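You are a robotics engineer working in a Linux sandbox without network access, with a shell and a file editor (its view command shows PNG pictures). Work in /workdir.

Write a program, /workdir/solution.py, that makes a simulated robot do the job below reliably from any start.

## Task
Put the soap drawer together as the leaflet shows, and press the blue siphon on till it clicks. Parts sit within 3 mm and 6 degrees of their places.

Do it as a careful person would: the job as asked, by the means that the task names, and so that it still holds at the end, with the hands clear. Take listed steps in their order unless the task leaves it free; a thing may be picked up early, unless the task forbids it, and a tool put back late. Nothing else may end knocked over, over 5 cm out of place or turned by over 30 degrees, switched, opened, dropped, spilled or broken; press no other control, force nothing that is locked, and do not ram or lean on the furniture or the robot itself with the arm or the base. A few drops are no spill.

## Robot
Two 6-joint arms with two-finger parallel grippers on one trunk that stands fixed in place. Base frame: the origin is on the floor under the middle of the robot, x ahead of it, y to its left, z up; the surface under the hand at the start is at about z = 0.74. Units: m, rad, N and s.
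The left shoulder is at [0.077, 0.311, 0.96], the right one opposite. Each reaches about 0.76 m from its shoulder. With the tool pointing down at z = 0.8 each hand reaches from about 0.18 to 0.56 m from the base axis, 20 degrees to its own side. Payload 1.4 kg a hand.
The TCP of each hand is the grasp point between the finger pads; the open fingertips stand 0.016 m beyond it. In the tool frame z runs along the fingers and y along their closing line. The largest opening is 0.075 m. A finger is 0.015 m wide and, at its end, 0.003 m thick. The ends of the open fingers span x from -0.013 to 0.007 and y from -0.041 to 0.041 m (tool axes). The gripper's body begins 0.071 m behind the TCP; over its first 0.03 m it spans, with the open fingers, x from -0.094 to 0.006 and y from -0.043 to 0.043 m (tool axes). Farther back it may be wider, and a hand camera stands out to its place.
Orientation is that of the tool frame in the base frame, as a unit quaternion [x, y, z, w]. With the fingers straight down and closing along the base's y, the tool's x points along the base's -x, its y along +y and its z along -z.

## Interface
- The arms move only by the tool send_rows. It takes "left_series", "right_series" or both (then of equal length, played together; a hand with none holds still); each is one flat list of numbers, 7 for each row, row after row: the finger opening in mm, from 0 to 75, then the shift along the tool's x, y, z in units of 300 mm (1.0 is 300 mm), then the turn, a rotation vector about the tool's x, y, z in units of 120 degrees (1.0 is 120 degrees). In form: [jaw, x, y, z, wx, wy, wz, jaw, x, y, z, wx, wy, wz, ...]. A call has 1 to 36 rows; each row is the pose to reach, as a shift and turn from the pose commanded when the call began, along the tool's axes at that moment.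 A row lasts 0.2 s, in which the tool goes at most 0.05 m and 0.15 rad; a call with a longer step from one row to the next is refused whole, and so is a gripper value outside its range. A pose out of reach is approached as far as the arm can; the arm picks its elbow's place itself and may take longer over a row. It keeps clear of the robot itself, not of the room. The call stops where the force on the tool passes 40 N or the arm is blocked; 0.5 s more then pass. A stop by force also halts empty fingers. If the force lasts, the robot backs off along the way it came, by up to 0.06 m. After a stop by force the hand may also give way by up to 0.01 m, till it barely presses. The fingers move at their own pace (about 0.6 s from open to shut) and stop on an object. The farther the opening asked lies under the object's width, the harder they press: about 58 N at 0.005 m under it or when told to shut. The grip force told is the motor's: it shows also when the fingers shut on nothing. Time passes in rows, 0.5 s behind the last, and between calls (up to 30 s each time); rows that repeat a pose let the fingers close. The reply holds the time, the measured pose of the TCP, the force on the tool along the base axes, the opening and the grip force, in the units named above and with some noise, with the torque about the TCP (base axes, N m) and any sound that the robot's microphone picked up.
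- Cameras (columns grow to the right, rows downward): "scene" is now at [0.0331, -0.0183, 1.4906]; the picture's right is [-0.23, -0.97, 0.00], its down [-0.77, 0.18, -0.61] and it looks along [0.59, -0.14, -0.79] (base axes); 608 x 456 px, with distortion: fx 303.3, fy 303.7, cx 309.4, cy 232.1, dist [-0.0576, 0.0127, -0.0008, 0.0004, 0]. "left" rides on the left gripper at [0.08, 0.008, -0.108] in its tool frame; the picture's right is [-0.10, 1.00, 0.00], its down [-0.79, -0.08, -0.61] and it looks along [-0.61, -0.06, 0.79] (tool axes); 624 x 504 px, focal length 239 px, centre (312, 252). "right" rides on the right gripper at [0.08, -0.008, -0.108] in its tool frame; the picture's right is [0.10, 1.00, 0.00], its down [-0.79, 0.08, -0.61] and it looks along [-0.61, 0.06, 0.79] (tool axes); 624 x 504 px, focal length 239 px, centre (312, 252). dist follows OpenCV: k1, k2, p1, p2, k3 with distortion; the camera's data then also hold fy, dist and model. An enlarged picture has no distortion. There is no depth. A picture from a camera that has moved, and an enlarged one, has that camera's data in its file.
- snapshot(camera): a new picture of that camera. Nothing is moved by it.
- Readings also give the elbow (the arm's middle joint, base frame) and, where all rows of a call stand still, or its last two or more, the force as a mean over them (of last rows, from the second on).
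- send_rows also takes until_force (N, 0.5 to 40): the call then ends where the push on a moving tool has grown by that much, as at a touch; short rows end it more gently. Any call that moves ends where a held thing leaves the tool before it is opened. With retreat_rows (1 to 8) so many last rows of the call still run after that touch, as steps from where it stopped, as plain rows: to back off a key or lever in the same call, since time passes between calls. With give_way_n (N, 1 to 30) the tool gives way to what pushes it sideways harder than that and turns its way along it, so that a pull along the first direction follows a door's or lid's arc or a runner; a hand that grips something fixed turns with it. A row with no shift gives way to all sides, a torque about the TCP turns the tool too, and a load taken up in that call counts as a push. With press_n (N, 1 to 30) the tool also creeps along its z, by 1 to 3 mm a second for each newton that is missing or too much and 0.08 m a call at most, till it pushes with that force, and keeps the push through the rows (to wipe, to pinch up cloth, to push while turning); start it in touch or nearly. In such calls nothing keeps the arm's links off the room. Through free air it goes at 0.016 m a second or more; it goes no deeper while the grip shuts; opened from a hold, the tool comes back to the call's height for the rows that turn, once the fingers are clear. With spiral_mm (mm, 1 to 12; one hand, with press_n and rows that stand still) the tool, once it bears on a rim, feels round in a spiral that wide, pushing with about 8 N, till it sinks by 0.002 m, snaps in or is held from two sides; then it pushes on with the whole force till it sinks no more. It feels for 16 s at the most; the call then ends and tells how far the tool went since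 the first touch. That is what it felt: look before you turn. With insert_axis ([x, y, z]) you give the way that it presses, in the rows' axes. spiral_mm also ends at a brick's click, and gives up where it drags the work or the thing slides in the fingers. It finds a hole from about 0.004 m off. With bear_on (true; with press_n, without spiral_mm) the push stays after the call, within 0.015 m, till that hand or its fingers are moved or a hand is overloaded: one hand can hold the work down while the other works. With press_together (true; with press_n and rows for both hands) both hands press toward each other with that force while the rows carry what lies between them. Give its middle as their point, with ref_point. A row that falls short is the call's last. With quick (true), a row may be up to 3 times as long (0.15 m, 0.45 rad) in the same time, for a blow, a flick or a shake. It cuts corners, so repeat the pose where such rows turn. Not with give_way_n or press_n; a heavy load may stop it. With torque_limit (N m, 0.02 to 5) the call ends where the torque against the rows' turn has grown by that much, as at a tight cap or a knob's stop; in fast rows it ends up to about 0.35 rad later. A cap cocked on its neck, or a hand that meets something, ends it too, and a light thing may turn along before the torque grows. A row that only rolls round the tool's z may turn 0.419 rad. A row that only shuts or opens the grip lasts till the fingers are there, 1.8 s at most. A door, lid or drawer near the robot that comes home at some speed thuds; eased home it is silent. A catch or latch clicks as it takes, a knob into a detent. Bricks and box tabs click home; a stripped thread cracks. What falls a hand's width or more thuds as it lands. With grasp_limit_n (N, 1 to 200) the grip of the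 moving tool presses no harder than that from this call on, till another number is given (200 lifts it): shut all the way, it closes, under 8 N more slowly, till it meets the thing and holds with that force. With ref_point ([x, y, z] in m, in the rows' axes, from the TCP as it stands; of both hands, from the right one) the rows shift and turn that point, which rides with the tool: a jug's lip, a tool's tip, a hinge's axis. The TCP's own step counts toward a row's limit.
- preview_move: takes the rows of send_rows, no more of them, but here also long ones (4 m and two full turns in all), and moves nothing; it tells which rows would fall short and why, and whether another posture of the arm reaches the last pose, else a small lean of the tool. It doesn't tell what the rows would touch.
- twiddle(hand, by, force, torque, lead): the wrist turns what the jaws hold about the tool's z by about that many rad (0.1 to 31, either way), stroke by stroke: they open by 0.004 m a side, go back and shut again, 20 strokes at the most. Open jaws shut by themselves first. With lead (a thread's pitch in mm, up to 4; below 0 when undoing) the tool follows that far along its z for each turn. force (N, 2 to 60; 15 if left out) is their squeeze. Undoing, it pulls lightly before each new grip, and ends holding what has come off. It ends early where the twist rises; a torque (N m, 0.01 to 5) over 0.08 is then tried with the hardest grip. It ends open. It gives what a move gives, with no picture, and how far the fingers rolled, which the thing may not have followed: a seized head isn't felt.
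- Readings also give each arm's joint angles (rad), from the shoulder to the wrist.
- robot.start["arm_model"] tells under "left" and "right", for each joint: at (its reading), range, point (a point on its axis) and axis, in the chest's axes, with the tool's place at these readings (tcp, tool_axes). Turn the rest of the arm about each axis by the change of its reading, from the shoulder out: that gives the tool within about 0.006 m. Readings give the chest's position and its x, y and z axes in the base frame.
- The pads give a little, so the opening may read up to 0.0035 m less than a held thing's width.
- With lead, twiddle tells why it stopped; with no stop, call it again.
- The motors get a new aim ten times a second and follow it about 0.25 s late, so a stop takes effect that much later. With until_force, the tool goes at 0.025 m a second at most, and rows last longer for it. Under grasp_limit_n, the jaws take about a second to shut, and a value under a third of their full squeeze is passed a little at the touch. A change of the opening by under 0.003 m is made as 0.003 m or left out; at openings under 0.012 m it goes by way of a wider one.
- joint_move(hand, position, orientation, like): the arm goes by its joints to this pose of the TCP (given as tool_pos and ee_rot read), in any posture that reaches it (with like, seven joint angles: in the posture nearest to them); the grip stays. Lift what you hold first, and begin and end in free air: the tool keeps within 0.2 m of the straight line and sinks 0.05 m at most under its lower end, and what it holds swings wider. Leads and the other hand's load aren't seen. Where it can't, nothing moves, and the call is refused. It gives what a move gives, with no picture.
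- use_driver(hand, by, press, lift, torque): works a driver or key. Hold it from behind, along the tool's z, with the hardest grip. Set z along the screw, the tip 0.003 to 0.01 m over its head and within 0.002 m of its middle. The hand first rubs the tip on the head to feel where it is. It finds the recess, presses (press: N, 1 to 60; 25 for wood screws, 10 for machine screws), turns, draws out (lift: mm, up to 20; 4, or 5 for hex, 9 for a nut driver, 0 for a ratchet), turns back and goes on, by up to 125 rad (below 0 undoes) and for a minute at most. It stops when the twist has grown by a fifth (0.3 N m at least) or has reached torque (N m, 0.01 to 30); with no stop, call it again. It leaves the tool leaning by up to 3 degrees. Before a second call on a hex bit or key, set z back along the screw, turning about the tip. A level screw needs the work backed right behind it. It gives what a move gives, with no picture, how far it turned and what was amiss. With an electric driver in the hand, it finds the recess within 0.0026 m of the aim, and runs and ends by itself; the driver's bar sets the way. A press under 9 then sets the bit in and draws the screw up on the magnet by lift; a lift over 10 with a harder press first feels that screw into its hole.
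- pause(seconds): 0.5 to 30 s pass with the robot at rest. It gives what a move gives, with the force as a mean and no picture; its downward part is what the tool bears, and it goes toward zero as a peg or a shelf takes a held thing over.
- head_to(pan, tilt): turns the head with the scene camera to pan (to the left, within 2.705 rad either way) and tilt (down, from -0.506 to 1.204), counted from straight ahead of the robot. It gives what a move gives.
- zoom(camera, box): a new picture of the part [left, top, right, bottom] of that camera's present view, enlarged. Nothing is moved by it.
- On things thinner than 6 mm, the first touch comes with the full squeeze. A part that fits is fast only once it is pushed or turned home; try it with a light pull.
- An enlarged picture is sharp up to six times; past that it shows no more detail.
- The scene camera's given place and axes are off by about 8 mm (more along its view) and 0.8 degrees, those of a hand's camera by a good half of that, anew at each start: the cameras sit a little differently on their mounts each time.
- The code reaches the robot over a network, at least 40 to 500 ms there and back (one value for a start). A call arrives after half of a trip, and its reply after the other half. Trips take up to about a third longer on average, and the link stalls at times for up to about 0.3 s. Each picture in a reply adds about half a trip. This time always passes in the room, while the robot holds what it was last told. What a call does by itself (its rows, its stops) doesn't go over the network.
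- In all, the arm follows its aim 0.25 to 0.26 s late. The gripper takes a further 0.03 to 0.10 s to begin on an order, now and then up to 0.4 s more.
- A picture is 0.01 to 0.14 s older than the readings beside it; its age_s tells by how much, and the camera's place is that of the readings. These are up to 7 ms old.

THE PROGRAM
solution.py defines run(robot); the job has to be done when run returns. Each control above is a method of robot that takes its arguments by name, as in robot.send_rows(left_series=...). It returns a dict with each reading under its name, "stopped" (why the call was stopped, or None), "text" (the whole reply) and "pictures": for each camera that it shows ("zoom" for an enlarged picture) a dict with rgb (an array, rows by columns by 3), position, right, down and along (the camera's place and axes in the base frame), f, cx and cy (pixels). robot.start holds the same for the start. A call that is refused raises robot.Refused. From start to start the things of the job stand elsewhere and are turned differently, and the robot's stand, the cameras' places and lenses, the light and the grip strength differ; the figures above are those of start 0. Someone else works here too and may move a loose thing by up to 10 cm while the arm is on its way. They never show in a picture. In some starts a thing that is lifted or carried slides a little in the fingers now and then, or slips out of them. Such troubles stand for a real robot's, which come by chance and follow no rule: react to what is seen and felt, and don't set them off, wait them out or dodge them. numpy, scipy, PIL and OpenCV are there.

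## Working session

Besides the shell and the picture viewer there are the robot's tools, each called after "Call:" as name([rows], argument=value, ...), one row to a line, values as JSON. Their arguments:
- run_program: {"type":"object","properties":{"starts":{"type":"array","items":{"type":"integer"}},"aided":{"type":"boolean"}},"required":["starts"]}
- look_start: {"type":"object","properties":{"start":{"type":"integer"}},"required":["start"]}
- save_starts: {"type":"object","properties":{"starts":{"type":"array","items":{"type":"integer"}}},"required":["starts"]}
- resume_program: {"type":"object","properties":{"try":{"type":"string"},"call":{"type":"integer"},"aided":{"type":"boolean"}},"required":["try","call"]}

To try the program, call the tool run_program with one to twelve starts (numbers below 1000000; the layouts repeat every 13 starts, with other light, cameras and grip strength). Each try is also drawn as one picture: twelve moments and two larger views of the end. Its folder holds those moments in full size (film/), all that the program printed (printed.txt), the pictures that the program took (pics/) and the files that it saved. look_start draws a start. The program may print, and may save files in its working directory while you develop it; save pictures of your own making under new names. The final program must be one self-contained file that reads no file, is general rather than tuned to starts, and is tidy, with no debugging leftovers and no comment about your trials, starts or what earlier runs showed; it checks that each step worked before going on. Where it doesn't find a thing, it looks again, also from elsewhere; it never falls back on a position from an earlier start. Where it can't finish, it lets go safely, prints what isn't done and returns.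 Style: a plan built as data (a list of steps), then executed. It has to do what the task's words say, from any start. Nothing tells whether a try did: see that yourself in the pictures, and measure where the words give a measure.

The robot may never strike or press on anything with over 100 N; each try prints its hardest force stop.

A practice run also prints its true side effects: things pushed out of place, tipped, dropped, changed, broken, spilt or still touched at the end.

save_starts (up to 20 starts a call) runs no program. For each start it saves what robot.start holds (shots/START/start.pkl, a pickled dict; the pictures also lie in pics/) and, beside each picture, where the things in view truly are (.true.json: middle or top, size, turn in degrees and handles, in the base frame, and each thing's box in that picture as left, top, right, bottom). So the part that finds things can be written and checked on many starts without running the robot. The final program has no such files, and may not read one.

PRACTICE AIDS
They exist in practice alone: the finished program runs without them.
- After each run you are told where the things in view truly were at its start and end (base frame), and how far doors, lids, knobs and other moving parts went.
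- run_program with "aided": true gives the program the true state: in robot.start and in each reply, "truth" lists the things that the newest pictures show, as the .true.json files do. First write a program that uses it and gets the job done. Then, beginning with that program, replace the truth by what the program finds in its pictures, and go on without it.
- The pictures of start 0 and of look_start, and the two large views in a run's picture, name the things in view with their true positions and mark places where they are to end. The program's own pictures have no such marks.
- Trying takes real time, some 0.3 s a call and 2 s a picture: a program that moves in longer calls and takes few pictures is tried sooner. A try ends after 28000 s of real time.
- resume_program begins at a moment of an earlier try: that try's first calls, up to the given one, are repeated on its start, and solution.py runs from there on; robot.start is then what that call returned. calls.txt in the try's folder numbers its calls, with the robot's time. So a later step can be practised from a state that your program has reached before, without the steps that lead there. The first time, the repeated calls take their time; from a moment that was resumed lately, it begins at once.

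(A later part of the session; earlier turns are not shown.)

```bash
cd /workdir; ls dev; wc -l dev/p*.py; cat dev/p1_geometry.py dev/p2_models.py
```

```text
armerr.pkl
base0.py
e1.py
e2.py
e3.py
e4.py
e5.py
e6.py
kin0.py
p1_geometry.py
p2_models.py
p3_vision.py
p4_things.py
p5_arm.py
p6_bench.py
p7_plan.py
t1.py
t10.py
t11.py
t12.py
t13.py
t2.py
t3.py
t4.py
t5.py
t6.py
t7.py
t8.py
t9.py
tools.py
trayviews.pkl
  172 dev/p1_geometry.py
   77 dev/p2_models.py
  188 dev/p3_vision.py
  177 dev/p4_things.py
  198 dev/p5_arm.py
  268 dev/p6_bench.py
  216 dev/p7_plan.py
 1296 total
"""Puts the soap drawer together: gauge, divider, siphon, cover, front.

Every part is a small solid model that is fitted to the edges in the camera
pictures. The fits steer the hands, since the arms' own readings are only
good to a centimetre. A search over grips and resting places finds a way for
each part to its seat, moving the tray first where a seat is out of reach.
"""
import functools
import itertools
from collections import namedtuple

import cv2
import numpy as np
from scipy.spatial import ConvexHull
from scipy.spatial.transform import Rotation

MM = 0.001
DEG = np.pi / 180
UP = np.array([0.0, 0.0, 1.0])
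inv = np.linalg.inv
norm = np.linalg.norm


class Trouble(Exception):
    """A step did not go as planned."""


# ---------------------------------------------------------------- poses

def turn(vector):
    return Rotation.from_rotvec(vector).as_matrix()


def turn_of(matrix):
    return Rotation.from_matrix(matrix).as_rotvec()


def pose(rotation=np.eye(3), position=(0, 0, 0)):
    T = np.eye(4)
    T[:3, :3], T[:3, 3] = rotation, position
    return T


def shift(x=0.0, y=0.0, z=0.0):
    return pose(position=(x, y, z))


def spin(x=0.0, y=0.0, z=0.0):
    return pose(turn([x, y, z]))


def lifted(T, height):
    return shift(z=height) @ T


def nudged(T, delta):
    """T shifted by delta[:3] and turned about its own origin by delta[3:], in the outer axes."""
    return pose(turn(delta[3:]) @ T[:3, :3], T[:3, 3] + delta[:3])


def gap(T, goal):
    """The nudge that takes T to goal."""
    return np.r_[goal[:3, 3] - T[:3, 3], turn_of(goal[:3, :3] @ T[:3, :3].T)]


def place(T, points):
    """Points taken into the outer axes by one pose or by each of many."""
    moved = np.asarray(points) @ np.swapaxes(T[..., :3, :3], -1, -2)
    return moved + (T[..., None, :3, 3] if np.ndim(points) > 1 else T[..., :3, 3])


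def unit(v):
    return v / (norm(v, axis=-1, keepdims=True) + 1e-12)


def dot(a, b):
    return (a * b).sum(-1)


# ---------------------------------------------------------------- solid models

class Shape:
    """A union of coloured convex solids, each given by its corner points in mm."""

    def __init__(self, solids, crease=35 * DEG):
        planes, colours, edges, corners, self.first = [], [], [], [], []
        for points, colour in solids:
            points = np.asarray(points, float) * MM
            hull = ConvexHull(points)
            faces, face_of = np.unique(hull.equations.round(7), axis=0, return_inverse=True)
            face_of = face_of.ravel()
            self.first.append(sum(map(len, planes)))
            planes.append(faces)
            colours.append(colour)
            corners.append(points[hull.vertices])
            for i, k in np.ndindex(*hull.neighbors.shape):
                j = hull.neighbors[i, k]
                if i < j and face_of[i] != face_of[j]:
                    a, b = points[np.delete(hull.simplices[i], k)]
                    edges.append([a, b, hull.equations[i, :3], hull.equations[j, :3]])
        self.planes = np.vstack(planes).astype(np.float32)
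        self.solid_of = np.repeat(np.arange(len(planes)), [len(p) for p in planes])
        self.colours = np.array(colours, float)
        self.edges = np.array(edges)
        self.sharp = dot(self.edges[:, 2], self.edges[:, 3]) < np.cos(crease)
        self.corners = np.vstack(corners)
        self.low, self.high = self.corners.min(0), self.corners.max(0)
        self.middle = (self.low + self.high) / 2
        self.radius = norm(self.corners - self.middle, axis=1).max()

    def cast(self, origin, rays):
        """Distance, face normal and colour where unit rays from origin first meet the shape."""
        depth = np.full(len(rays), np.inf)
        normal, colour = np.zeros((2, len(rays), 3))
        near = np.flatnonzero(norm(np.cross(rays, self.middle - origin), axis=1) < self.radius)
        if len(near):
            slope = self.planes[:, :3] @ rays[near].T.astype(np.float32) + np.float32(1e-12)
            t = -(self.planes @ np.r_[origin, 1].astype(np.float32))[:, None] / slope
            entering = np.where(slope < 0, t, -np.inf)
            enter = np.maximum.reduceat(entering, self.first)
            leave = np.minimum.reduceat(np.where(slope > 0, t, np.inf), self.first)
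            enter = np.where((enter < leave) & (enter > 0), enter, np.inf)
            solid = enter.argmin(0)
            face = np.where(self.solid_of[:, None] == solid, entering, -np.inf).argmax(0)
            depth[near], normal[near], colour[near] = enter.min(0), self.planes[face, :3], self.colours[solid]
        return depth, normal, colour

    def distance(self, points):
        """How far points lie outside the shape (a lower bound; below zero inside)."""
        outside = self.planes[:, :3] @ points.T + self.planes[:, 3:]
        return np.maximum.reduceat(outside, self.first).min(0)

    def outline(self, eye):
        """End points of the edges that show from eye as an outline or a crease."""
        a, _, n1, n2 = self.edges.transpose(1, 0, 2)
        one, other = dot(eye - a, n1) > 0, dot(eye - a, n2) > 0
        shown = (one != other) | (one & other & self.sharp)
        return self.edges[shown, 0], self.edges[shown, 1]

    def dots(self):
        """Points spread along all edges."""
        points = np.vstack([np.linspace(a, b, int(norm(b - a) / 0.006) + 2) for a, b in self.edges[:, :2]])
        return points[np.unique((points / 0.002).round(), axis=0, return_index=True)[1]]

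    def touches(self, T, other, margin):
        """Whether this shape, at pose T in the other's axes, comes within margin of the other."""
        if norm(place(T, self.middle) - other.middle) > self.radius + other.radius + margin:
            return False
        for solid, points in ((other, place(T, self.dots)), (self, place(inv(T), other.dots))):
            points = points[((points > solid.low - margin) & (points < solid.high + margin)).all(1)]
            if len(points) and solid.distance(points).min() < margin:
                return True
        return False


def box(x, y, z):
    return np.array(list(itertools.product(x, y, z)), float)


def rounded(x, y, z, r, steps=2):
    """A box whose edges are rounded with radius r."""
    ways = unit(box(*[np.arange(steps)] * 3)[1:])
    middle, half = np.mean([x, y, z], 1), np.ptp([x, y, z], axis=1) / 2
    return np.vstack([middle + sign * (half - r + r * ways) for sign in box(*[(-1, 1)] * 3)])


def barrel(x, y, rings, sides=24):
    """An upright round solid from rings of (radius, height)."""
    a = np.arange(sides) * 2 * np.pi / sides
    return np.vstack([np.c_[x + r * np.cos(a), y + r * np.sin(a), np.full(sides, z)] for r, z in rings])


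# ---------------------------------------------------------------- the parts (mm)

WOOD, WHITE, SHADED, BLUE = (150, 105, 72), (205, 202, 195), (135, 133, 128), (60, 125, 195)
GREEN, GREY, DARK, PALE, BLACK = (90, 170, 120), (125, 125, 133), (85, 82, 92), (205, 155, 112), (50, 48, 46)

GAUGE_X, DIVIDER_X, PEG_X, BAY_Y = 50, 0, -40, 29.25


def tray_shape():
    """x runs from the T-rail to the back; the gauge's bay is at +y, the siphon's at -y."""
    solids = [rounded((-120, 120), (y - 1.55, y + 1.55), (0, 55), 0.8) for y in (-58.5, 0, 58.5)]
    solids += [rounded((x - 1.55, x + 1.55), (-57, 57), (0, 55), 0.8) for x in (-118.4, 118.4)]
    for x, bay in ((GAUGE_X, 1), (DIVIDER_X, -1)):
        for y, side in itertools.product(bay * np.array([(1.5, 5.5), (53, 57)]), (-1, 1)):
            solids.append(np.vstack([box(x + side * np.array([1.8, 5]), y, (3, 48)),
                                     box(x + side * np.array([3.3, 5]), y, [54])]))
    solids += [box((-117, -6.5), y, (42.5, 45.5)) for y in ((-4.5, -1.5), (-57, -54))]
    solids.append(barrel(PEG_X, -BAY_Y, [(5, 3), (5, 35), (4, 36)], 16))
    solids.append(box((-123.7, -120), (-18, 18), (1, 50.2)))
    solids.append(np.vstack([box((-127.7, -123.7), (-28, 28), (1, 44.5)), box((-127, -124.4), (-26, 26), [50.2])]))
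    floor = box((-119, 119), (-59, 59), (0, 3))
    return Shape([(s, WHITE) for s in solids] + [(floor, SHADED)], crease=40 * DEG)


def plate_shape(colour):
    """The gauge or the divider, upright, with its tab on top."""
    return Shape([(box((-1.5, 1.5), (-27.2, 27.2), (0, 50.3)), colour),
                  (box((-1.5, 1.5), (-11.9, 11.9), (50.3, 74)), colour)])


def cover_shape():
    """A thin plate with the siphon's hole at +x and a fin to hold it by."""
    a = np.arange(17) * np.pi / 8
    ring = np.c_[np.cos(a), np.sin(a)]
    square = 27 * ring / abs(ring).max(1, keepdims=True)
    solids = [box(x, (-27, 27), (0, 2)) for x in ((-55, -6), (48, 55))]
    for k in range(16):
        solids.append([(x + 21, y, z) for x, y in [*(10 * ring[k:k + 2]), *square[k:k + 2]] for z in (0, 2)])
    solids.append(rounded((-39.2, -8.8), (-3, 3), (0.1, 23.7), 1))
    return Shape([(s, BLUE) for s in solids], crease=60 * DEG)


def front_shape():
    """Upright, with the channel for the T-rail on its +x side."""
    solids = [rounded((-7, 7), (-72, 72), (0, 78.2), 3.3)]
    solids += [box((7, 14.8), y, (0.5, 56.5)) for y in ((-35.7, -21), (21, 35.7))]
    solids.append(box((7, 14.8), (-21, 21), (51, 56.5)))
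    return Shape([(s, DARK) for s in solids], crease=60 * DEG)


def siphon_shape():
    """Upright, with its bore at the bottom."""
    return Shape([(barrel(0, 0, [(9, 0), (9, 67), (8, 68)], 32), BLUE)], crease=60 * DEG)


def block_shape():
    solids = [box((-57.8, 57.8), (-34, 34), (0, 8))]
    solids += [box((x - 4, x + 4), (-34, 34), (8, 26)) for x in (-37, -23, 23, 37)]
    return Shape([(s, PALE) for s in solids])


@functools.cache
def hand_shape(opening, tips_only=False):
    """The gripper in the tool's axes: its bare fingertips, or all of it with a margin that grows toward the wrist."""
    sections = ((16.4, -5.8, 4.8, 2.9), (10, -13, 7, 2.3), (-11.65, -28, 5.6, 7.5), (-42, -44, 5.8, 20),
                (-58, -92, 6, 24), (-72, -92, 6, 24))
    margins = np.zeros(6) if tips_only else (1.2, 1.5, 2.5, 4, 6, 6)
    solids = []
    for side in (-1, 1):
        cuts = [box((x0 - m, x1 + m), side * (opening / 2 + np.array([0.34 - 0.1 * m, thick + m])), [z + m])
                for (z, x0, x1, thick), m in zip(sections, margins)]
        solids += [np.vstack(cuts[:3]), np.vstack(cuts[2:4])] + ([] if tips_only else [np.vstack(cuts[3:])])
    if not tips_only:
        solids += [box((-101, 11), (-52, 52), (-105, -65)), barrel(-44, 0, [(42, -105), (42, -210)], 8),
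                   box((64, 110), (-28, 28), (-142, -94))]
    return Shape([(s, BLACK) for s in solids], crease=np.pi)
```

```bash
cd /workdir; cat dev/p3_vision.py dev/p4_things.py
```

```text
# ---------------------------------------------------------------- fitting models to pictures

class Frame:
    """A pose in the room, or in its parent's axes, and the shape that stands there."""

    def __init__(self, name, shape=None, local=None, parent=None):
        self.name, self.shape, self.local, self.parent = name, shape, local, parent

    @property
    def T(self):
        return self.local if self.parent is None else self.parent.T @ self.local

    def rides_on(self, other):
        return self is other or (self.parent is not None and self.parent.rides_on(other))

    def attach(self, parent):
        self.local = self.T if parent is None else inv(parent.T) @ self.T
        self.parent = parent


class View:
    """An undistorted picture taken by a camera frame."""

    def __init__(self, picture, camera):
        self.camera, self.rgb = camera, picture["rgb"]
        self.f, self.centre = picture["f"], np.array([picture["cx"], picture["cy"]]) - 0.5
        self.size = np.array(self.rgb.shape[1::-1])
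        if "dist" in picture:
            seen = np.array([[self.f, 0, self.centre[0]], [0, picture["fy"], self.centre[1]], [0, 0, 1]])
            plain = seen.copy()
            plain[1, 1] = self.f
            self.rgb = cv2.undistort(self.rgb, seen, np.array(picture["dist"], float), None, plain)
        self.smooth = cv2.GaussianBlur(self.rgb.astype(np.float32), (0, 0), 0.7)

    def pixels(self, points):
        local = place(inv(self.camera.T), points)
        return self.f * local[..., :2] / np.maximum(local[..., 2:], 0.01) + self.centre

    def rays(self, pixels):
        local = np.concatenate([(pixels - self.centre) / self.f, np.ones_like(pixels[..., :1])], -1)
        return unit(local) @ self.camera.T[:3, :3].T

    def on_level(self, pixels, height):
        """The points at this height that the pixels show."""
        eye, rays = self.camera.T[:3, 3], self.rays(np.asarray(pixels, float))
        return eye + rays * (height - eye[2]) / np.minimum(rays[..., 2:], -0.05)

    def inside(self, pixels, margin=0):
        return ((pixels > margin) & (pixels < self.size - 1 - margin)).all(-1)

    def read(self, pixels):
        grid = pixels.reshape(len(pixels), -1, 2).astype(np.float32)
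        values = cv2.remap(self.smooth, grid, None, cv2.INTER_LINEAR, borderMode=cv2.BORDER_REPLICATE)
        return values.reshape(pixels.shape[:-1] + (3,))


# Differences of hue count for more than differences of brightness, which shadows also make.
HUE_WEIGHT = 2.5 * np.eye(3) - 1.5 * np.full((3, 3), 1 / 3)


def render(view, pixels, bodies):
    """Depth, expected colour and index of the body (-1: the table) at some pixels."""
    eye, rays = view.camera.T[:3, 3], view.rays(pixels)
    depth, which = np.full(len(rays), np.inf), np.full(len(rays), -1)
    colour = np.tile(np.array(WOOD, float), (len(rays), 1))
    for index, body in enumerate(bodies):
        T = body.T
        d, normal, paint = body.shape.cast(place(inv(T), eye), rays @ T[:3, :3])
        nearer = d < depth
        light = 0.66 + 0.34 * (normal[nearer] @ T[2, :3])[:, None]
        depth[nearer], which[nearer], colour[nearer] = d[nearer], index, paint[nearer] * light
    return depth, colour, which


class Probe:
    """The visible edges of one body in one view, and the picture's steps in colour across them."""

    def __init__(self, view, body, bodies, reach, count=320):
        self.view, self.body = view, body
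        eye, T = view.camera.T[:3, 3], body.T
        a, b = (place(T, ends) for ends in body.shape.outline(place(inv(T), eye)))
        length = np.minimum(norm(view.pixels(b) - view.pixels(a), axis=1), 1500)
        total = np.r_[0, np.cumsum(length)]
        marks = np.arange(1, total[-1], max(4, total[-1] / (4 * count)))
        edge = np.searchsorted(total, marks) - 1
        points = a[edge] + (b - a)[edge] * ((marks - total[edge]) / length[edge])[:, None]
        pixels = view.pixels(points)
        along = unit(view.pixels(points + 1e-4 * unit(b - a)[edge]) - pixels)
        keep = view.inside(pixels, 4)
        points, pixels, along = points[keep], pixels[keep], along[keep]
        across = along[:, ::-1] * [-1, 1]

        far = norm(points - eye, axis=1)
        aside = np.maximum(0.5, 0.3 * MM * view.f / far)[:, None]
        (d1, c1, w1), (d2, c2, w2) = (render(view, pixels + s * aside * across, bodies) for s in (-1, 1))
        step = (c2 - c1) @ HUE_WEIGHT / (c1 + c2).mean(1, keepdims=True) * 2
        own = bodies.index(body)
        keep = ((w1 == own) & (abs(d1 - far) < 3 * MM)) | ((w2 == own) & (abs(d2 - far) < 3 * MM))
        keep &= (np.minimum(d1, d2) > far - 3 * MM) & (norm(step, axis=1) > 0.15)
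        keep = np.flatnonzero(keep)
        keep = keep[np.linspace(0, len(keep) - 1, min(count, len(keep))).astype(int)]
        self.points, self.pixels, self.across = points[keep], pixels[keep], across[keep]
        self.noise = np.hypot(0.5, 0.2 * MM * view.f / far[keep])
        self.offsets, self.strength = np.zeros((2, len(keep), 4))
        if len(keep):
            self.search(along[keep], step[keep], reach)

    def search(self, along, step, reach):
        """Finds the four best steps of the expected kind on each point's line across the edge."""
        ks = np.arange(-reach - 2, reach + 3)
        line = self.pixels[:, None] + ks[:, None] * self.across[:, None]
        colour = sum(self.view.read(line + t * along[:, None]) for t in (-2, 0, 2)) / 3
        level = cv2.blur(colour.mean(2), (5, 1))[:, 1:-1] + 12
        rise = (colour[:, 2:] - colour[:, :-2]) @ HUE_WEIGHT / level[..., None]
        response = dot(rise, unit(step)[:, None])
        before, at, after = response[:, :-2], response[:, 1:-1], response[:, 2:]
        alike = np.clip(at / (norm(rise[:, 1:-1], axis=2) + 1e-6), 0, 1)
        enough = 0.05 + 0.14 * np.minimum(norm(step, axis=1, keepdims=True), 2)
        strength = at ** 2 / (at ** 2 + enough ** 2) * np.minimum(1, 1.3 * alike)
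        strength *= (at > before) & (at >= after) & (at > 0.04) & self.view.inside(line[:, 2:-2], 1)
        offsets = ks[2:-2] + 0.5 * (before - after) / np.minimum(before - 2 * at + after, -1e-6)
        best = np.argsort(-strength, 1)[:, :4]
        self.strength = np.take_along_axis(strength, best, 1)
        self.offsets = np.clip(np.take_along_axis(offsets, best, 1), -reach, reach)

    def slopes(self, frame):
        """How many pixels each point moves across its edge for a nudge of frame."""
        sign = int(self.body.rides_on(frame)) - int(self.view.camera.rides_on(frame))
        camera = self.view.camera.T
        local = place(inv(camera), self.points)
        push = np.c_[self.across, -dot(self.across, local[:, :2]) / local[:, 2]] * self.view.f / local[:, 2:]
        push = sign * push @ camera[:3, :3].T
        return np.c_[push, np.cross(self.points - frame.T[:3, 3], push)]

    def agreement(self):
        """For each point, from 0 to 1, how well the picture bears it out."""
        close = np.exp(-0.5 * (self.offsets / (2 * self.noise[:, None])) ** 2)
        return (np.minimum(1, 1.5 * self.strength) * close).max(1, initial=0)


def spread(metres, degrees):
    """Standard deviations of a pose: shifts along, then turns about, the three axes."""
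    return np.r_[np.broadcast_to(metres, 3), np.broadcast_to(degrees, 3) * DEG]


def fit(sights, bodies, free, reaches=(16, 6, 4), guesses=48):
    """Moves the free frames so that the bodies' edges lie on those in the pictures.

    sights: (view, body) pairs to compare. bodies: all that can hide them.
    free: {frame: spread, in its parent's axes}. Returns {body: (agreement, number of points)}.
    """
    rng = np.random.default_rng(0)
    frames = list(free)
    sigma = np.concatenate([free[frame] for frame in frames])
    begin = [frame.local.copy() for frame in frames]
    for reach in reaches:
        probes = [Probe(view, body, bodies, reach) for view, body in sights]
        columns = []
        for frame in frames:
            axes = np.eye(3) if frame.parent is None else frame.parent.T[:3, :3]
            columns.append(np.vstack([p.slopes(frame) for p in probes]) @ np.kron(np.eye(2), axes))
        J = np.hstack(columns) * sigma
        offsets, strength, noise = (np.concatenate([getattr(p, key) for p in probes]).astype(np.float32)
                                    for key in ("offsets", "strength", "noise"))
        if len(J) < 10:
            break
        home = np.concatenate([gap(frame.local, T) for frame, T in zip(frames, begin)]) / sigma
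        tries = np.zeros((guesses if reach > 8 else 1, len(sigma)))
        tries[1:] = rng.normal(size=tries[1:].shape)
        tries *= np.minimum(1, 0.5 * reach / ((tries @ J.T).std(1) + abs((tries @ J.T).mean(1)) + 1e-6))[:, None]
        for width in np.geomspace(0.3 * reach, 0.7, 9):
            blur = np.hypot(width, noise)
            miss = offsets - (tries @ J.T).astype(np.float32)[..., None]
            pull = strength * np.exp(-0.5 * (miss / blur[:, None]) ** 2)
            mass = pull.sum(2)
            aim = (pull * offsets).sum(2) / (mass + 1e-9)
            weight = mass / (mass + 0.3) / (4 * blur ** 2)
            stiff = (J.T * weight[:, None]) @ J + np.eye(len(sigma))
            tries = np.linalg.solve(stiff, ((weight * aim) @ J + home)[..., None])[..., 0]
        best = tries[np.argmax(pull.max(2).sum(1) - 2 * ((tries - home) ** 2).sum(1))]
        for frame, delta in zip(frames, (best * sigma).reshape(-1, 6)):
            frame.local = nudged(frame.local, delta)
    marks = {body: [] for _, body in sights}
    for view, body in sights:
        marks[body].extend(Probe(view, body, bodies, 5).agreement())
    return {body: (np.sum(m) / (len(m) + 3), len(m)) for body, m in marks.items()}



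# ---------------------------------------------------------------- finding the things

TABLE = 0.74
HALF_TURN = spin(z=np.pi)

# take and hold are tool poses in a thing's axes: where the open hand comes down, and where it is once it has shut.
Grip = namedtuple("Grip", "take hold width opening cost")


def pinches(point, closing, leans, width, cost=0.0, room=20):
    """Grips from above with the fingertips at a point (mm), leaning about the closing line by some degrees."""
    grips = []
    for y, lean in itertools.product((np.array(closing), -np.array(closing)), leans):
        z = turn(np.array(closing) * lean * DEG) @ -UP
        T = pose(np.c_[np.cross(y, z), y, z], np.array(point) * MM) @ shift(z=-0.01)
        grips.append(Grip(T, T, width, min(75, width + room), cost))
    return grips


def swivelled(grips, up):
    """Grips for far things: the hand comes down askew, and its fingers swivel the thing into line as they shut."""
    askew = []
    for grip, angle in itertools.product(grips, (-45, -25, 25, 45)):
        pivot = place(grip.hold, (0, 0, 0.003))
        take = shift(*pivot) @ spin(*np.array(up) * angle * DEG) @ shift(*-pivot) @ grip.hold
        askew.append(grip._replace(take=take, opening=75, cost=2.5 + abs(angle) / 20))
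    return askew


class Thing(Frame):
    """A loose thing: its model, its colour, the ways in which it can rest on the table and be held.

    alike: turns that leave it the same. flip: the half turn that leaves only its outline the same.
    mark: (dark points, points beside them, normal) of a patch that tells the two apart.
    """

    def __init__(self, name, shape, hue, grips=(), rests=(np.eye(4),), alike=(np.eye(4),), flip=None, mark=None):
        super().__init__(name, shape)
        self.hue, self.grips, self.alike, self.flip, self.mark = hue, grips, np.array(alike), flip, mark
        self.rests = [lifted(T, TABLE - place(T, shape.corners)[:, 2].min()) for T in rests]
        self.evidence = 0.0

    @property
    def known(self):
        return self.local is not None and getattr(self.parent, "known", True)

    @property
    def middle(self):
        return place(self.T, self.shape.middle)

    @property
    def corners(self):
        return place(self.T, self.shape.corners)


def make_things():
    X, Y = np.eye(3)[:2]
    leans = (-50, -40, -30, -20, -10, 0, 10, 20, 30, 40, 50)
    walls = [grip for x in (-95, -22, 22, 95) for y in (-58.5, 0, 58.5)
             for grip in pinches((x, y, 42), Y, (-45, -25, 0, 25, 45), 3, 3 * np.hypot(x, y) * MM)]
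    walls += [grip for y in (-29, 29) for grip in pinches((118.5, y, 42), X, (-45, -25, 0, 25, 45), 3, 0.4)]
    tab = pinches((0, 0, 58), X, leans, 3)
    fin = pinches((-24, 0, 12.5), Y, leans, 6) + pinches((-24, 0, 12.5), X, leans, 30, 1.5, 14)
    tube = pinches((0, 0, 54), Y, (0, 10, 20), 18, 0, 16) + pinches((-1.7, 0, 50), Y, (-45, -50, -56, -62), 18)
    tube += pinches((-1.7, 0, 34), Y, (-45, -60, -75, -90, -105, -120, -135), 18)
    tube += swivelled(pinches((-1.7, 0, 34), Y, (-45, -135), 18), X)
    edge = [grip for y in (-25, 0, 25) for grip in pinches((0, y, 68), X, leans, 14, 0.03 * abs(y), 24)]
    edge += swivelled(pinches((0, 0, 68), X, (-58, -45, 45, 58), 14), UP)

    ring = barrel(0, 0, [(MM, 0)], 12)
    bore = (2.5 * ring, 7.4 * ring, -UP)
    bar = [box([-7], (-35, -15, 15, 35), z) * MM for z in ((17, 24), (36, 43))] + [-X]
    flat, either_way = [spin(y=np.pi / 2)], [np.eye(4), HALF_TURN]
    things = [Thing("tray", tray_shape(), "white", walls, flip=HALF_TURN),
              Thing("block", block_shape(), None),
              Thing("gauge", plate_shape(GREEN), "green", tab, flat, either_way),
              Thing("divider", plate_shape(GREY), "grey", tab, flat, either_way),
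              Thing("cover", cover_shape(), "blue", fin, flip=HALF_TURN),
              Thing("front", front_shape(), "dark", edge, flip=HALF_TURN, mark=bar),
              Thing("siphon", siphon_shape(), "blue", tube, flat + [np.eye(4)],
                    [spin(z=a * DEG) for a in range(0, 360, 15)], lifted(spin(x=np.pi), 0.068), bore)]
    things = {thing.name: thing for thing in things}
    for name, x in (("gauge", -0.03), ("divider", 0.03)):
        things[name].parent, things[name].local = things["block"], shift(x, 0, 0.008)
    return things


def hue_masks(view):
    """For each kind of colour, which pixels have it. The table's wood sets the white balance."""
    sample = view.smooth[::6, ::6].reshape(-1, 3)
    wood = sample[sample[:, 0] > 1.45 * sample[:, 2] + 5]
    wood = np.median(wood, 0) if len(wood) else np.array(WOOD)
    logs = np.log((view.smooth + 6) / (wood + 6) * (np.array(WOOD) + 6)).astype(np.float32)
    light = logs.mean(2) - np.log(np.array(WOOD) + 6).mean()
    kinds = np.log(np.array([WOOD, (128, 128, 126), (85, 125, 175), (100, 150, 115)]) + 6).astype(np.float32)
    kinds -= kinds.mean(1, keepdims=True)
    kind = (logs @ kinds.T - 0.5 * dot(kinds, kinds)).argmax(2)
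    plain = kind == 1
    return {"blue": kind == 2, "green": kind == 3, "white": plain & (light > -0.2),
            "grey": plain & (abs(light) < 0.5), "dark": plain & (light < 0.1)}


def outline_match(view, mask, corners):
    """How well the outlines of many sets of corner points fill the mask and end where it ends."""
    pixels = view.pixels(corners).astype(np.float32)
    ways = barrel(0, 0, [(1, 0)], 12)[:, :2].astype(np.float32)
    rim = np.take_along_axis(pixels, (pixels @ ways.T).argmax(1)[..., None], 1)
    after = np.roll(rim, -1, 1)
    middle = rim.mean(1, keepdims=True)
    weight = np.tile(norm(after - rim, axis=2), 3)
    outward = np.tile(unit((after - rim)[..., ::-1] * [1, -1]), (1, 3, 1))
    rim = np.hstack([rim + k * (after - rim) for k in (0.17, 0.5, 0.83)])

    def share(spots):
        values = cv2.remap(mask, spots.astype(np.float32), None, cv2.INTER_LINEAR, borderValue=0.5)
        return dot(values, weight) / (weight.sum(1) + 1e-6)

    filled = (share(middle + 0.85 * (rim - middle)) + share(middle + 0.45 * (rim - middle))) / 2
    return filled - share(rim + (2 + 0.06 * norm(rim - middle, axis=2).mean(1)[:, None, None]) * outward)


def guess_poses(view, thing, riders, others, count=2):
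    """The poses on the table at which a thing and what rides on it best match the colours in a view."""
    masks, hidden = hue_masks(view), np.zeros(view.rgb.shape[:2], np.uint8)
    for other in others:
        if other.hue:
            cv2.fillConvexPoly(hidden, cv2.convexHull(view.pixels(other.corners).astype(np.int32)), 1)
    parts = []
    for part in [thing] if thing.hue else riders:
        mask = masks[part.hue].astype(np.float32)
        mask[(hidden > 0) & ((mask < 1) | (part.hue != "green"))] = 0.5
        hull = part.shape.corners[ConvexHull(part.shape.corners).vertices]
        hull = hull[np.unique((hull / 0.004).round(), axis=0, return_index=True)[1]]
        parts.append((cv2.GaussianBlur(mask, (0, 0), 1), hull if part is thing else place(part.local, hull)))
    if not parts:
        return []
    step = max(0.003, np.sort(np.ptp(parts[0][1], axis=0))[1] / 12)
    yaws = np.array([spin(z=a) for a in np.arange(0, 360 if thing.flip is None else 180, 7.5) * DEG])
    poses = []
    for rest in thing.rests:
        middle = place(rest, (parts[0][1].min(0) + parts[0][1].max(0)) / 2)
        spots = np.stack(np.meshgrid(np.arange(0.18, 0.8, step), np.arange(-0.55, 0.55, step), middle[2:]), -1)[:, :, 0]
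        spots = spots[cv2.remap(parts[0][0], view.pixels(spots).astype(np.float32), None, cv2.INTER_LINEAR) > 0.55]
        spots = spots[::len(spots) // 1200 + 1]
        turned = np.tile(yaws @ shift(*-middle) @ rest, (len(spots), 1, 1, 1))
        turned[..., :3, 3] += spots[:, None]
        poses.append(turned.reshape(-1, 4, 4))
    poses = np.vstack(poses)
    if not len(poses):
        return []
    score = np.concatenate([np.mean([outline_match(view, mask, place(some, hull)) for mask, hull in parts], 0)
                            for some in np.array_split(poses, len(poses) // 4000 + 1)])
    best = []
    while len(best) < count and score.max() > max(0.25, 0.6 * best[0][0] if best else 0):
        k = score.argmax()
        best.append((score[k], poses[k]))
        apart = norm(place(poses, thing.shape.middle) - place(poses[k], thing.shape.middle), axis=1)
        score[(apart < 0.3 * thing.shape.radius) & (abs(dot(poses[:, :3, :3].swapaxes(1, 2), poses[k, :3, :3].T)).sum(1) > 2.8)] = 0
    return best


def mark_evidence(view, thing, bodies):
    """Above zero where the view shows that the thing is the right way round, below where it is flipped."""
    dark, beside, normal = thing.mark
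    total = 0.0
    for sign, T in ((1, thing.T), (-1, thing.T @ thing.flip)):
        points = place(T, np.vstack([dark, beside]))
        sight = view.camera.T[:3, 3] - points
        pixels, facing = view.pixels(points), unit(sight[0]) @ T[:3, :3] @ normal
        clear = render(view, pixels, bodies)[0] > norm(sight, axis=1) - 0.04
        if facing > 0.2 and view.inside(pixels, 2).all() and clear.all():
            light = view.read(pixels).mean(1) + 4
            contrast = np.log(np.median(light[len(dark):]) / np.median(light[:len(dark)]))
            total += sign * facing * np.clip((contrast - 0.2) / 0.15, -1, 1)
    return total
```

```bash
cd /workdir; cat dev/p5_arm.py
```

```text
# ---------------------------------------------------------------- the arms

SHOULDER = np.array([0.06, -0.3, 0.96])
UPPER_ARM, FOREARM, ELBOW_BEND, WRIST_LINK = 0.264, 0.2522, 0.2402, 0.074
WRIST_TO_TCP = np.array([0.0443, 0, 0.166])
LOWEST = np.array([-2.4, -1.4, 0.3, -1.55, 0.05, -2.04])
HIGHEST = np.array([2.4, 2.0, 3.0, 1.55, 3.09, 2.04])
JOINT_MARGIN = np.array([0.1, 0.1, 0.32, 0.09, 0.1, 0.09])


def joints_for(T):
    """The right arm's joint angles for one or many tool poses. Out of reach, the elbow is below its range."""
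    x, z = T[..., :3, 0], T[..., :3, 2]
    wrist = T[..., :3, 3] - T[..., :3, :3] @ WRIST_TO_TCP - SHOULDER
    swing = np.arctan2(wrist[..., 1], wrist[..., 0])
    out = np.stack([np.cos(swing), np.sin(swing), 0 * swing], -1)
    pitch = np.arctan2(dot(z, out), z[..., 2]) % (2 * np.pi)
    yaw = np.arccos(np.clip(dot(z, np.cross(UP, out)), -1, 1))
    a = dot(wrist, out) - 0.02 - WRIST_LINK * np.sin(pitch)
    b = wrist[..., 2] - WRIST_LINK * np.cos(pitch)
    bend = np.arccos(np.clip((a * a + b * b - UPPER_ARM ** 2 - FOREARM ** 2) / (2 * UPPER_ARM * FOREARM), -1, 1))
    lift = np.arctan2(a, b) - np.arctan2(FOREARM * np.sin(bend), UPPER_ARM + FOREARM * np.cos(bend))
    level = out * np.cos(pitch)[..., None] - UP * np.sin(pitch)[..., None]
    roll = np.arctan2(dot(np.cross(level, x), z), dot(level, x))
    return np.stack([swing, lift, bend + ELBOW_BEND, pitch - lift - bend - ELBOW_BEND, yaw, roll], -1)


def chain(q):
    """The right arm's tool pose, and its shoulder, elbow and two wrist points, at some joint angles."""
    swing, pitch = turn(q[0] * UP), q[1:4].sum()
    points = [SHOULDER + swing @ [0.02, 0, 0]]
    for length, angle in ((UPPER_ARM, q[1]), (FOREARM, q[1] + q[2] - ELBOW_BEND), (WRIST_LINK, pitch)):
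        points.append(points[-1] + length * swing @ [np.sin(angle), 0, np.cos(angle)])
    axes = swing @ Rotation.from_euler("YXZ", [pitch, q[4] - np.pi / 2, q[5]]).as_matrix()
    return pose(axes, points[-1] + axes @ WRIST_TO_TCP), np.array(points)


def between(start, end, metres=0.025, radians=0.11):
    """Poses on the straight way from start (left out) to end."""
    way = gap(start, end)
    count = int(max(norm(way[:3]) / metres, norm(way[3:]) / radians)) + 1
    return [nudged(start, way * k / count) for k in range(1, count + 1)]


def camera_pose(picture):
    axes = np.c_[picture["right"], picture["down"], picture["along"]]
    return pose(Rotation.from_matrix(axes).as_matrix(), picture["position"])


class Arm:
    """One arm and its camera. Poses are true ones: what the camera fits have shown corrects the readings."""

    def __init__(self, robot, side):
        self.robot, self.side, self.reply = robot, side, robot.start
        self.mirror = np.diag([1, -1 if side == "left" else 1, 1, 1.0])
        self.command, self.jaw = self.reading, 75.0
        self.errors, self.residual, self.sightings = np.zeros(9), np.zeros(6), []
        self.tool = Frame(side + " hand", hand_shape(75), self.reading)
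        mount = inv(self.reading) @ camera_pose(robot.start["pictures"][side])
        self.camera = Frame(side + " camera", None, mount, self.tool)
        self.lens = {key: robot.start["pictures"][side][key] for key in ("f", "cx", "cy", "rgb")}
        self.located = False

    @property
    def reading(self):
        axes = Rotation.from_quat(self.reply[self.side + "_ee_rot"]).as_matrix()
        return pose(axes, self.reply[self.side + "_tool_pos"])

    @property
    def opening(self):
        return self.reply[self.side + "_opening"] / MM

    @property
    def angles(self):
        return joints_for(self.mirror @ self.reading @ self.mirror)

    def solve(self, T):
        """The joint readings at which the tool truly has these poses."""
        return joints_for(shift(*-self.errors[6:]) @ self.mirror @ T @ self.mirror) - self.errors[:6]

    def pose_at(self, q, errors=None):
        errors = self.errors if errors is None else errors
        return self.mirror @ shift(*errors[6:]) @ chain(q + errors[:6])[0] @ self.mirror

    def bones(self, q):
        """Points along the links, the hand and the camera."""
        T, joints = chain(q)
        links = [np.linspace(a, b, 4) for a, b in zip(joints, joints[1:])]
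        return place(self.mirror, np.vstack(links + [place(T, [(0, 0, 0), (-0.04, 0, -0.08), (0.07, 0, -0.11)])]))

    def strain(self, T):
        """How near the joints come to their limits at these poses; infinite out of safe reach."""
        q = self.solve(T)
        room = np.minimum(q - LOWEST, HIGHEST - q) - JOINT_MARGIN
        return np.where(room.min(-1) > 0, (np.maximum(0, 1 - room / 0.35) ** 2).sum(-1), np.inf)

    def learn(self):
        """Notes that the tool's present pose is borne out by its camera."""
        self.sightings = [s for s in self.sightings if norm(s[0] - self.angles) > 0.25] + [(self.angles, self.tool.local)]
        self.calibrate()
        self.located = True

    def calibrate(self):
        """Refits the joint offsets and the shoulder's place to all poses at which the tool was seen."""
        sigma, noise = np.r_[np.full(6, 2 * DEG), 0.008, 0.008, 0.006], spread(0.002, 0.4)
        rows, misses = [np.eye(9)], [-self.errors / sigma]
        for q, seen in self.sightings:
            now = self.pose_at(q)
            slopes = [gap(now, self.pose_at(q, self.errors + 0.01 * step)) / 0.01 for step in np.diag(sigma)]
            rows.append(np.transpose(slopes) / noise[:, None])
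            misses.append(gap(now, seen) / noise)
        self.errors = self.errors + sigma * np.linalg.lstsq(np.vstack(rows), np.concatenate(misses), rcond=None)[0]
        self.residual = gap(self.pose_at(self.angles), self.tool.local)

    def send(self, commands, jaws, touching=False, **options):
        """Runs through commanded poses. Returns why the arm stopped, or None."""
        for first in range(0, len(commands), 24):
            rows = []
            for T, jaw in zip(commands[first:first + 24], jaws[first:]):
                step = inv(self.command) @ T
                rows += [jaw, *step[:3, 3] / 0.3, *turn_of(step[:3, :3]) / (120 * DEG)]
            self.reply = self.robot.send_rows(**{self.side + "_series": [float(v) for v in rows]}, **options)
            self.command, self.jaw = T, jaw
            if self.reply["stopped"]:
                self.command = self.reading
                break
        if not touching:
            self.command = nudged(self.command, 0.5 * gap(self.command, self.reading))
        self.tool.local = nudged(self.pose_at(self.angles), self.residual)
        self.tool.shape = hand_shape(round(self.opening))
        return self.reply["stopped"]

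    def move(self, *goals, jaw=None, pace=0.025, **options):
        """Takes the tool along straight lines through the goals, while the opening changes evenly to jaw."""
        commands = [self.command]
        for goal in goals:
            q = self.solve(nudged(goal, -self.residual))
            if ((q < LOWEST) | (q > HIGHEST)).any():
                raise Trouble(f"the {self.side} arm cannot reach")
            commands += between(commands[-1], self.mirror @ chain(q)[0] @ self.mirror, pace)
        jaws = np.linspace(self.jaw, self.jaw if jaw is None else jaw, len(commands))
        return self.send(commands[1:] + commands[-1:], [*jaws[1:], jaws[-1]], **options)

    def swing(self, path, jaw=None):
        """Takes the arm through a row of joint angles."""
        commands = [self.command]
        for q in path:
            commands += between(commands[-1], self.mirror @ chain(q)[0] @ self.mirror, 0.04, 0.13)
        self.residual, self.located = np.zeros(6), False
        if self.send(commands[1:] + commands[-1:], [self.jaw if jaw is None else jaw] * len(commands)):
            raise Trouble(f"the {self.side} arm met something on its way")

    def grip(self, jaw):
        self.send([self.command] * 2, [jaw] * 2, touching=True)

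    def zoom(self, left, top, right, bottom):
        box = [float(v) for v in (left, top, right, bottom)]
        return self.robot.zoom(camera=self.side, box=box)["pictures"]["zoom"]

    def snapshot(self):
        return View(self.robot.snapshot(camera=self.side)["pictures"][self.side], self.camera)

    def panorama(self):
        """The half of the picture that the fingers leave free, at twice the size."""
        height, width = self.lens["rgb"].shape[:2]
        tiles = [self.zoom(left, 0, left + width / 2, height / 2) for left in (0, width / 2)]
        first, second = (tile["rgb"].astype(float) for tile in tiles)
        second *= np.median((first[:, -3:] + 1) / (second[:, :3] + 1), axis=(0, 1))
        return View(dict(tiles[0], rgb=np.hstack([first, second]).clip(0, 255).astype(np.uint8)), self.camera)

    def close_up(self, points):
        """An enlarged view of the points, or None if most of them are out of sight."""
        whole = View(self.lens, self.camera)
        pixels = whole.pixels(points)
        if whole.inside(pixels).mean() < 0.6:
            return None
        low, high = pixels.min(0).clip(0), np.minimum(pixels.max(0), whole.size)
        half = whole.size / 2 * np.clip(((high - low + 16) / whole.size).max(), 1 / 6, 1)
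        middle = np.clip((low + high) / 2, half, whole.size - half)
        return View(self.zoom(*(middle - half), *(middle + half)), self.camera)

    def find_own_fingers(self):
        """Corrects the camera's place on the hand from the outlines of the fingertips."""
        sights = []
        for jaw in (40, 75):
            self.grip(jaw)
            fingers = Frame("fingers", hand_shape(self.opening, True), np.eye(4), self.tool)
            sights.append((View(self.zoom(222, 180, 402, 325), self.camera), fingers))
        told = self.camera.local
        for reaches in ((40, 12, 6), (6, 4)):
            for view, fingers in sights:
                looseness = spread(0.003, 0.05) if len(reaches) > 2 else spread(0.001, 0.1)
                agreement = fit([(view, fingers)], [fingers], {self.camera: looseness}, reaches)[fingers][0]
        if agreement < 0.4:
            self.camera.local = told
        return agreement >= 0.4
```

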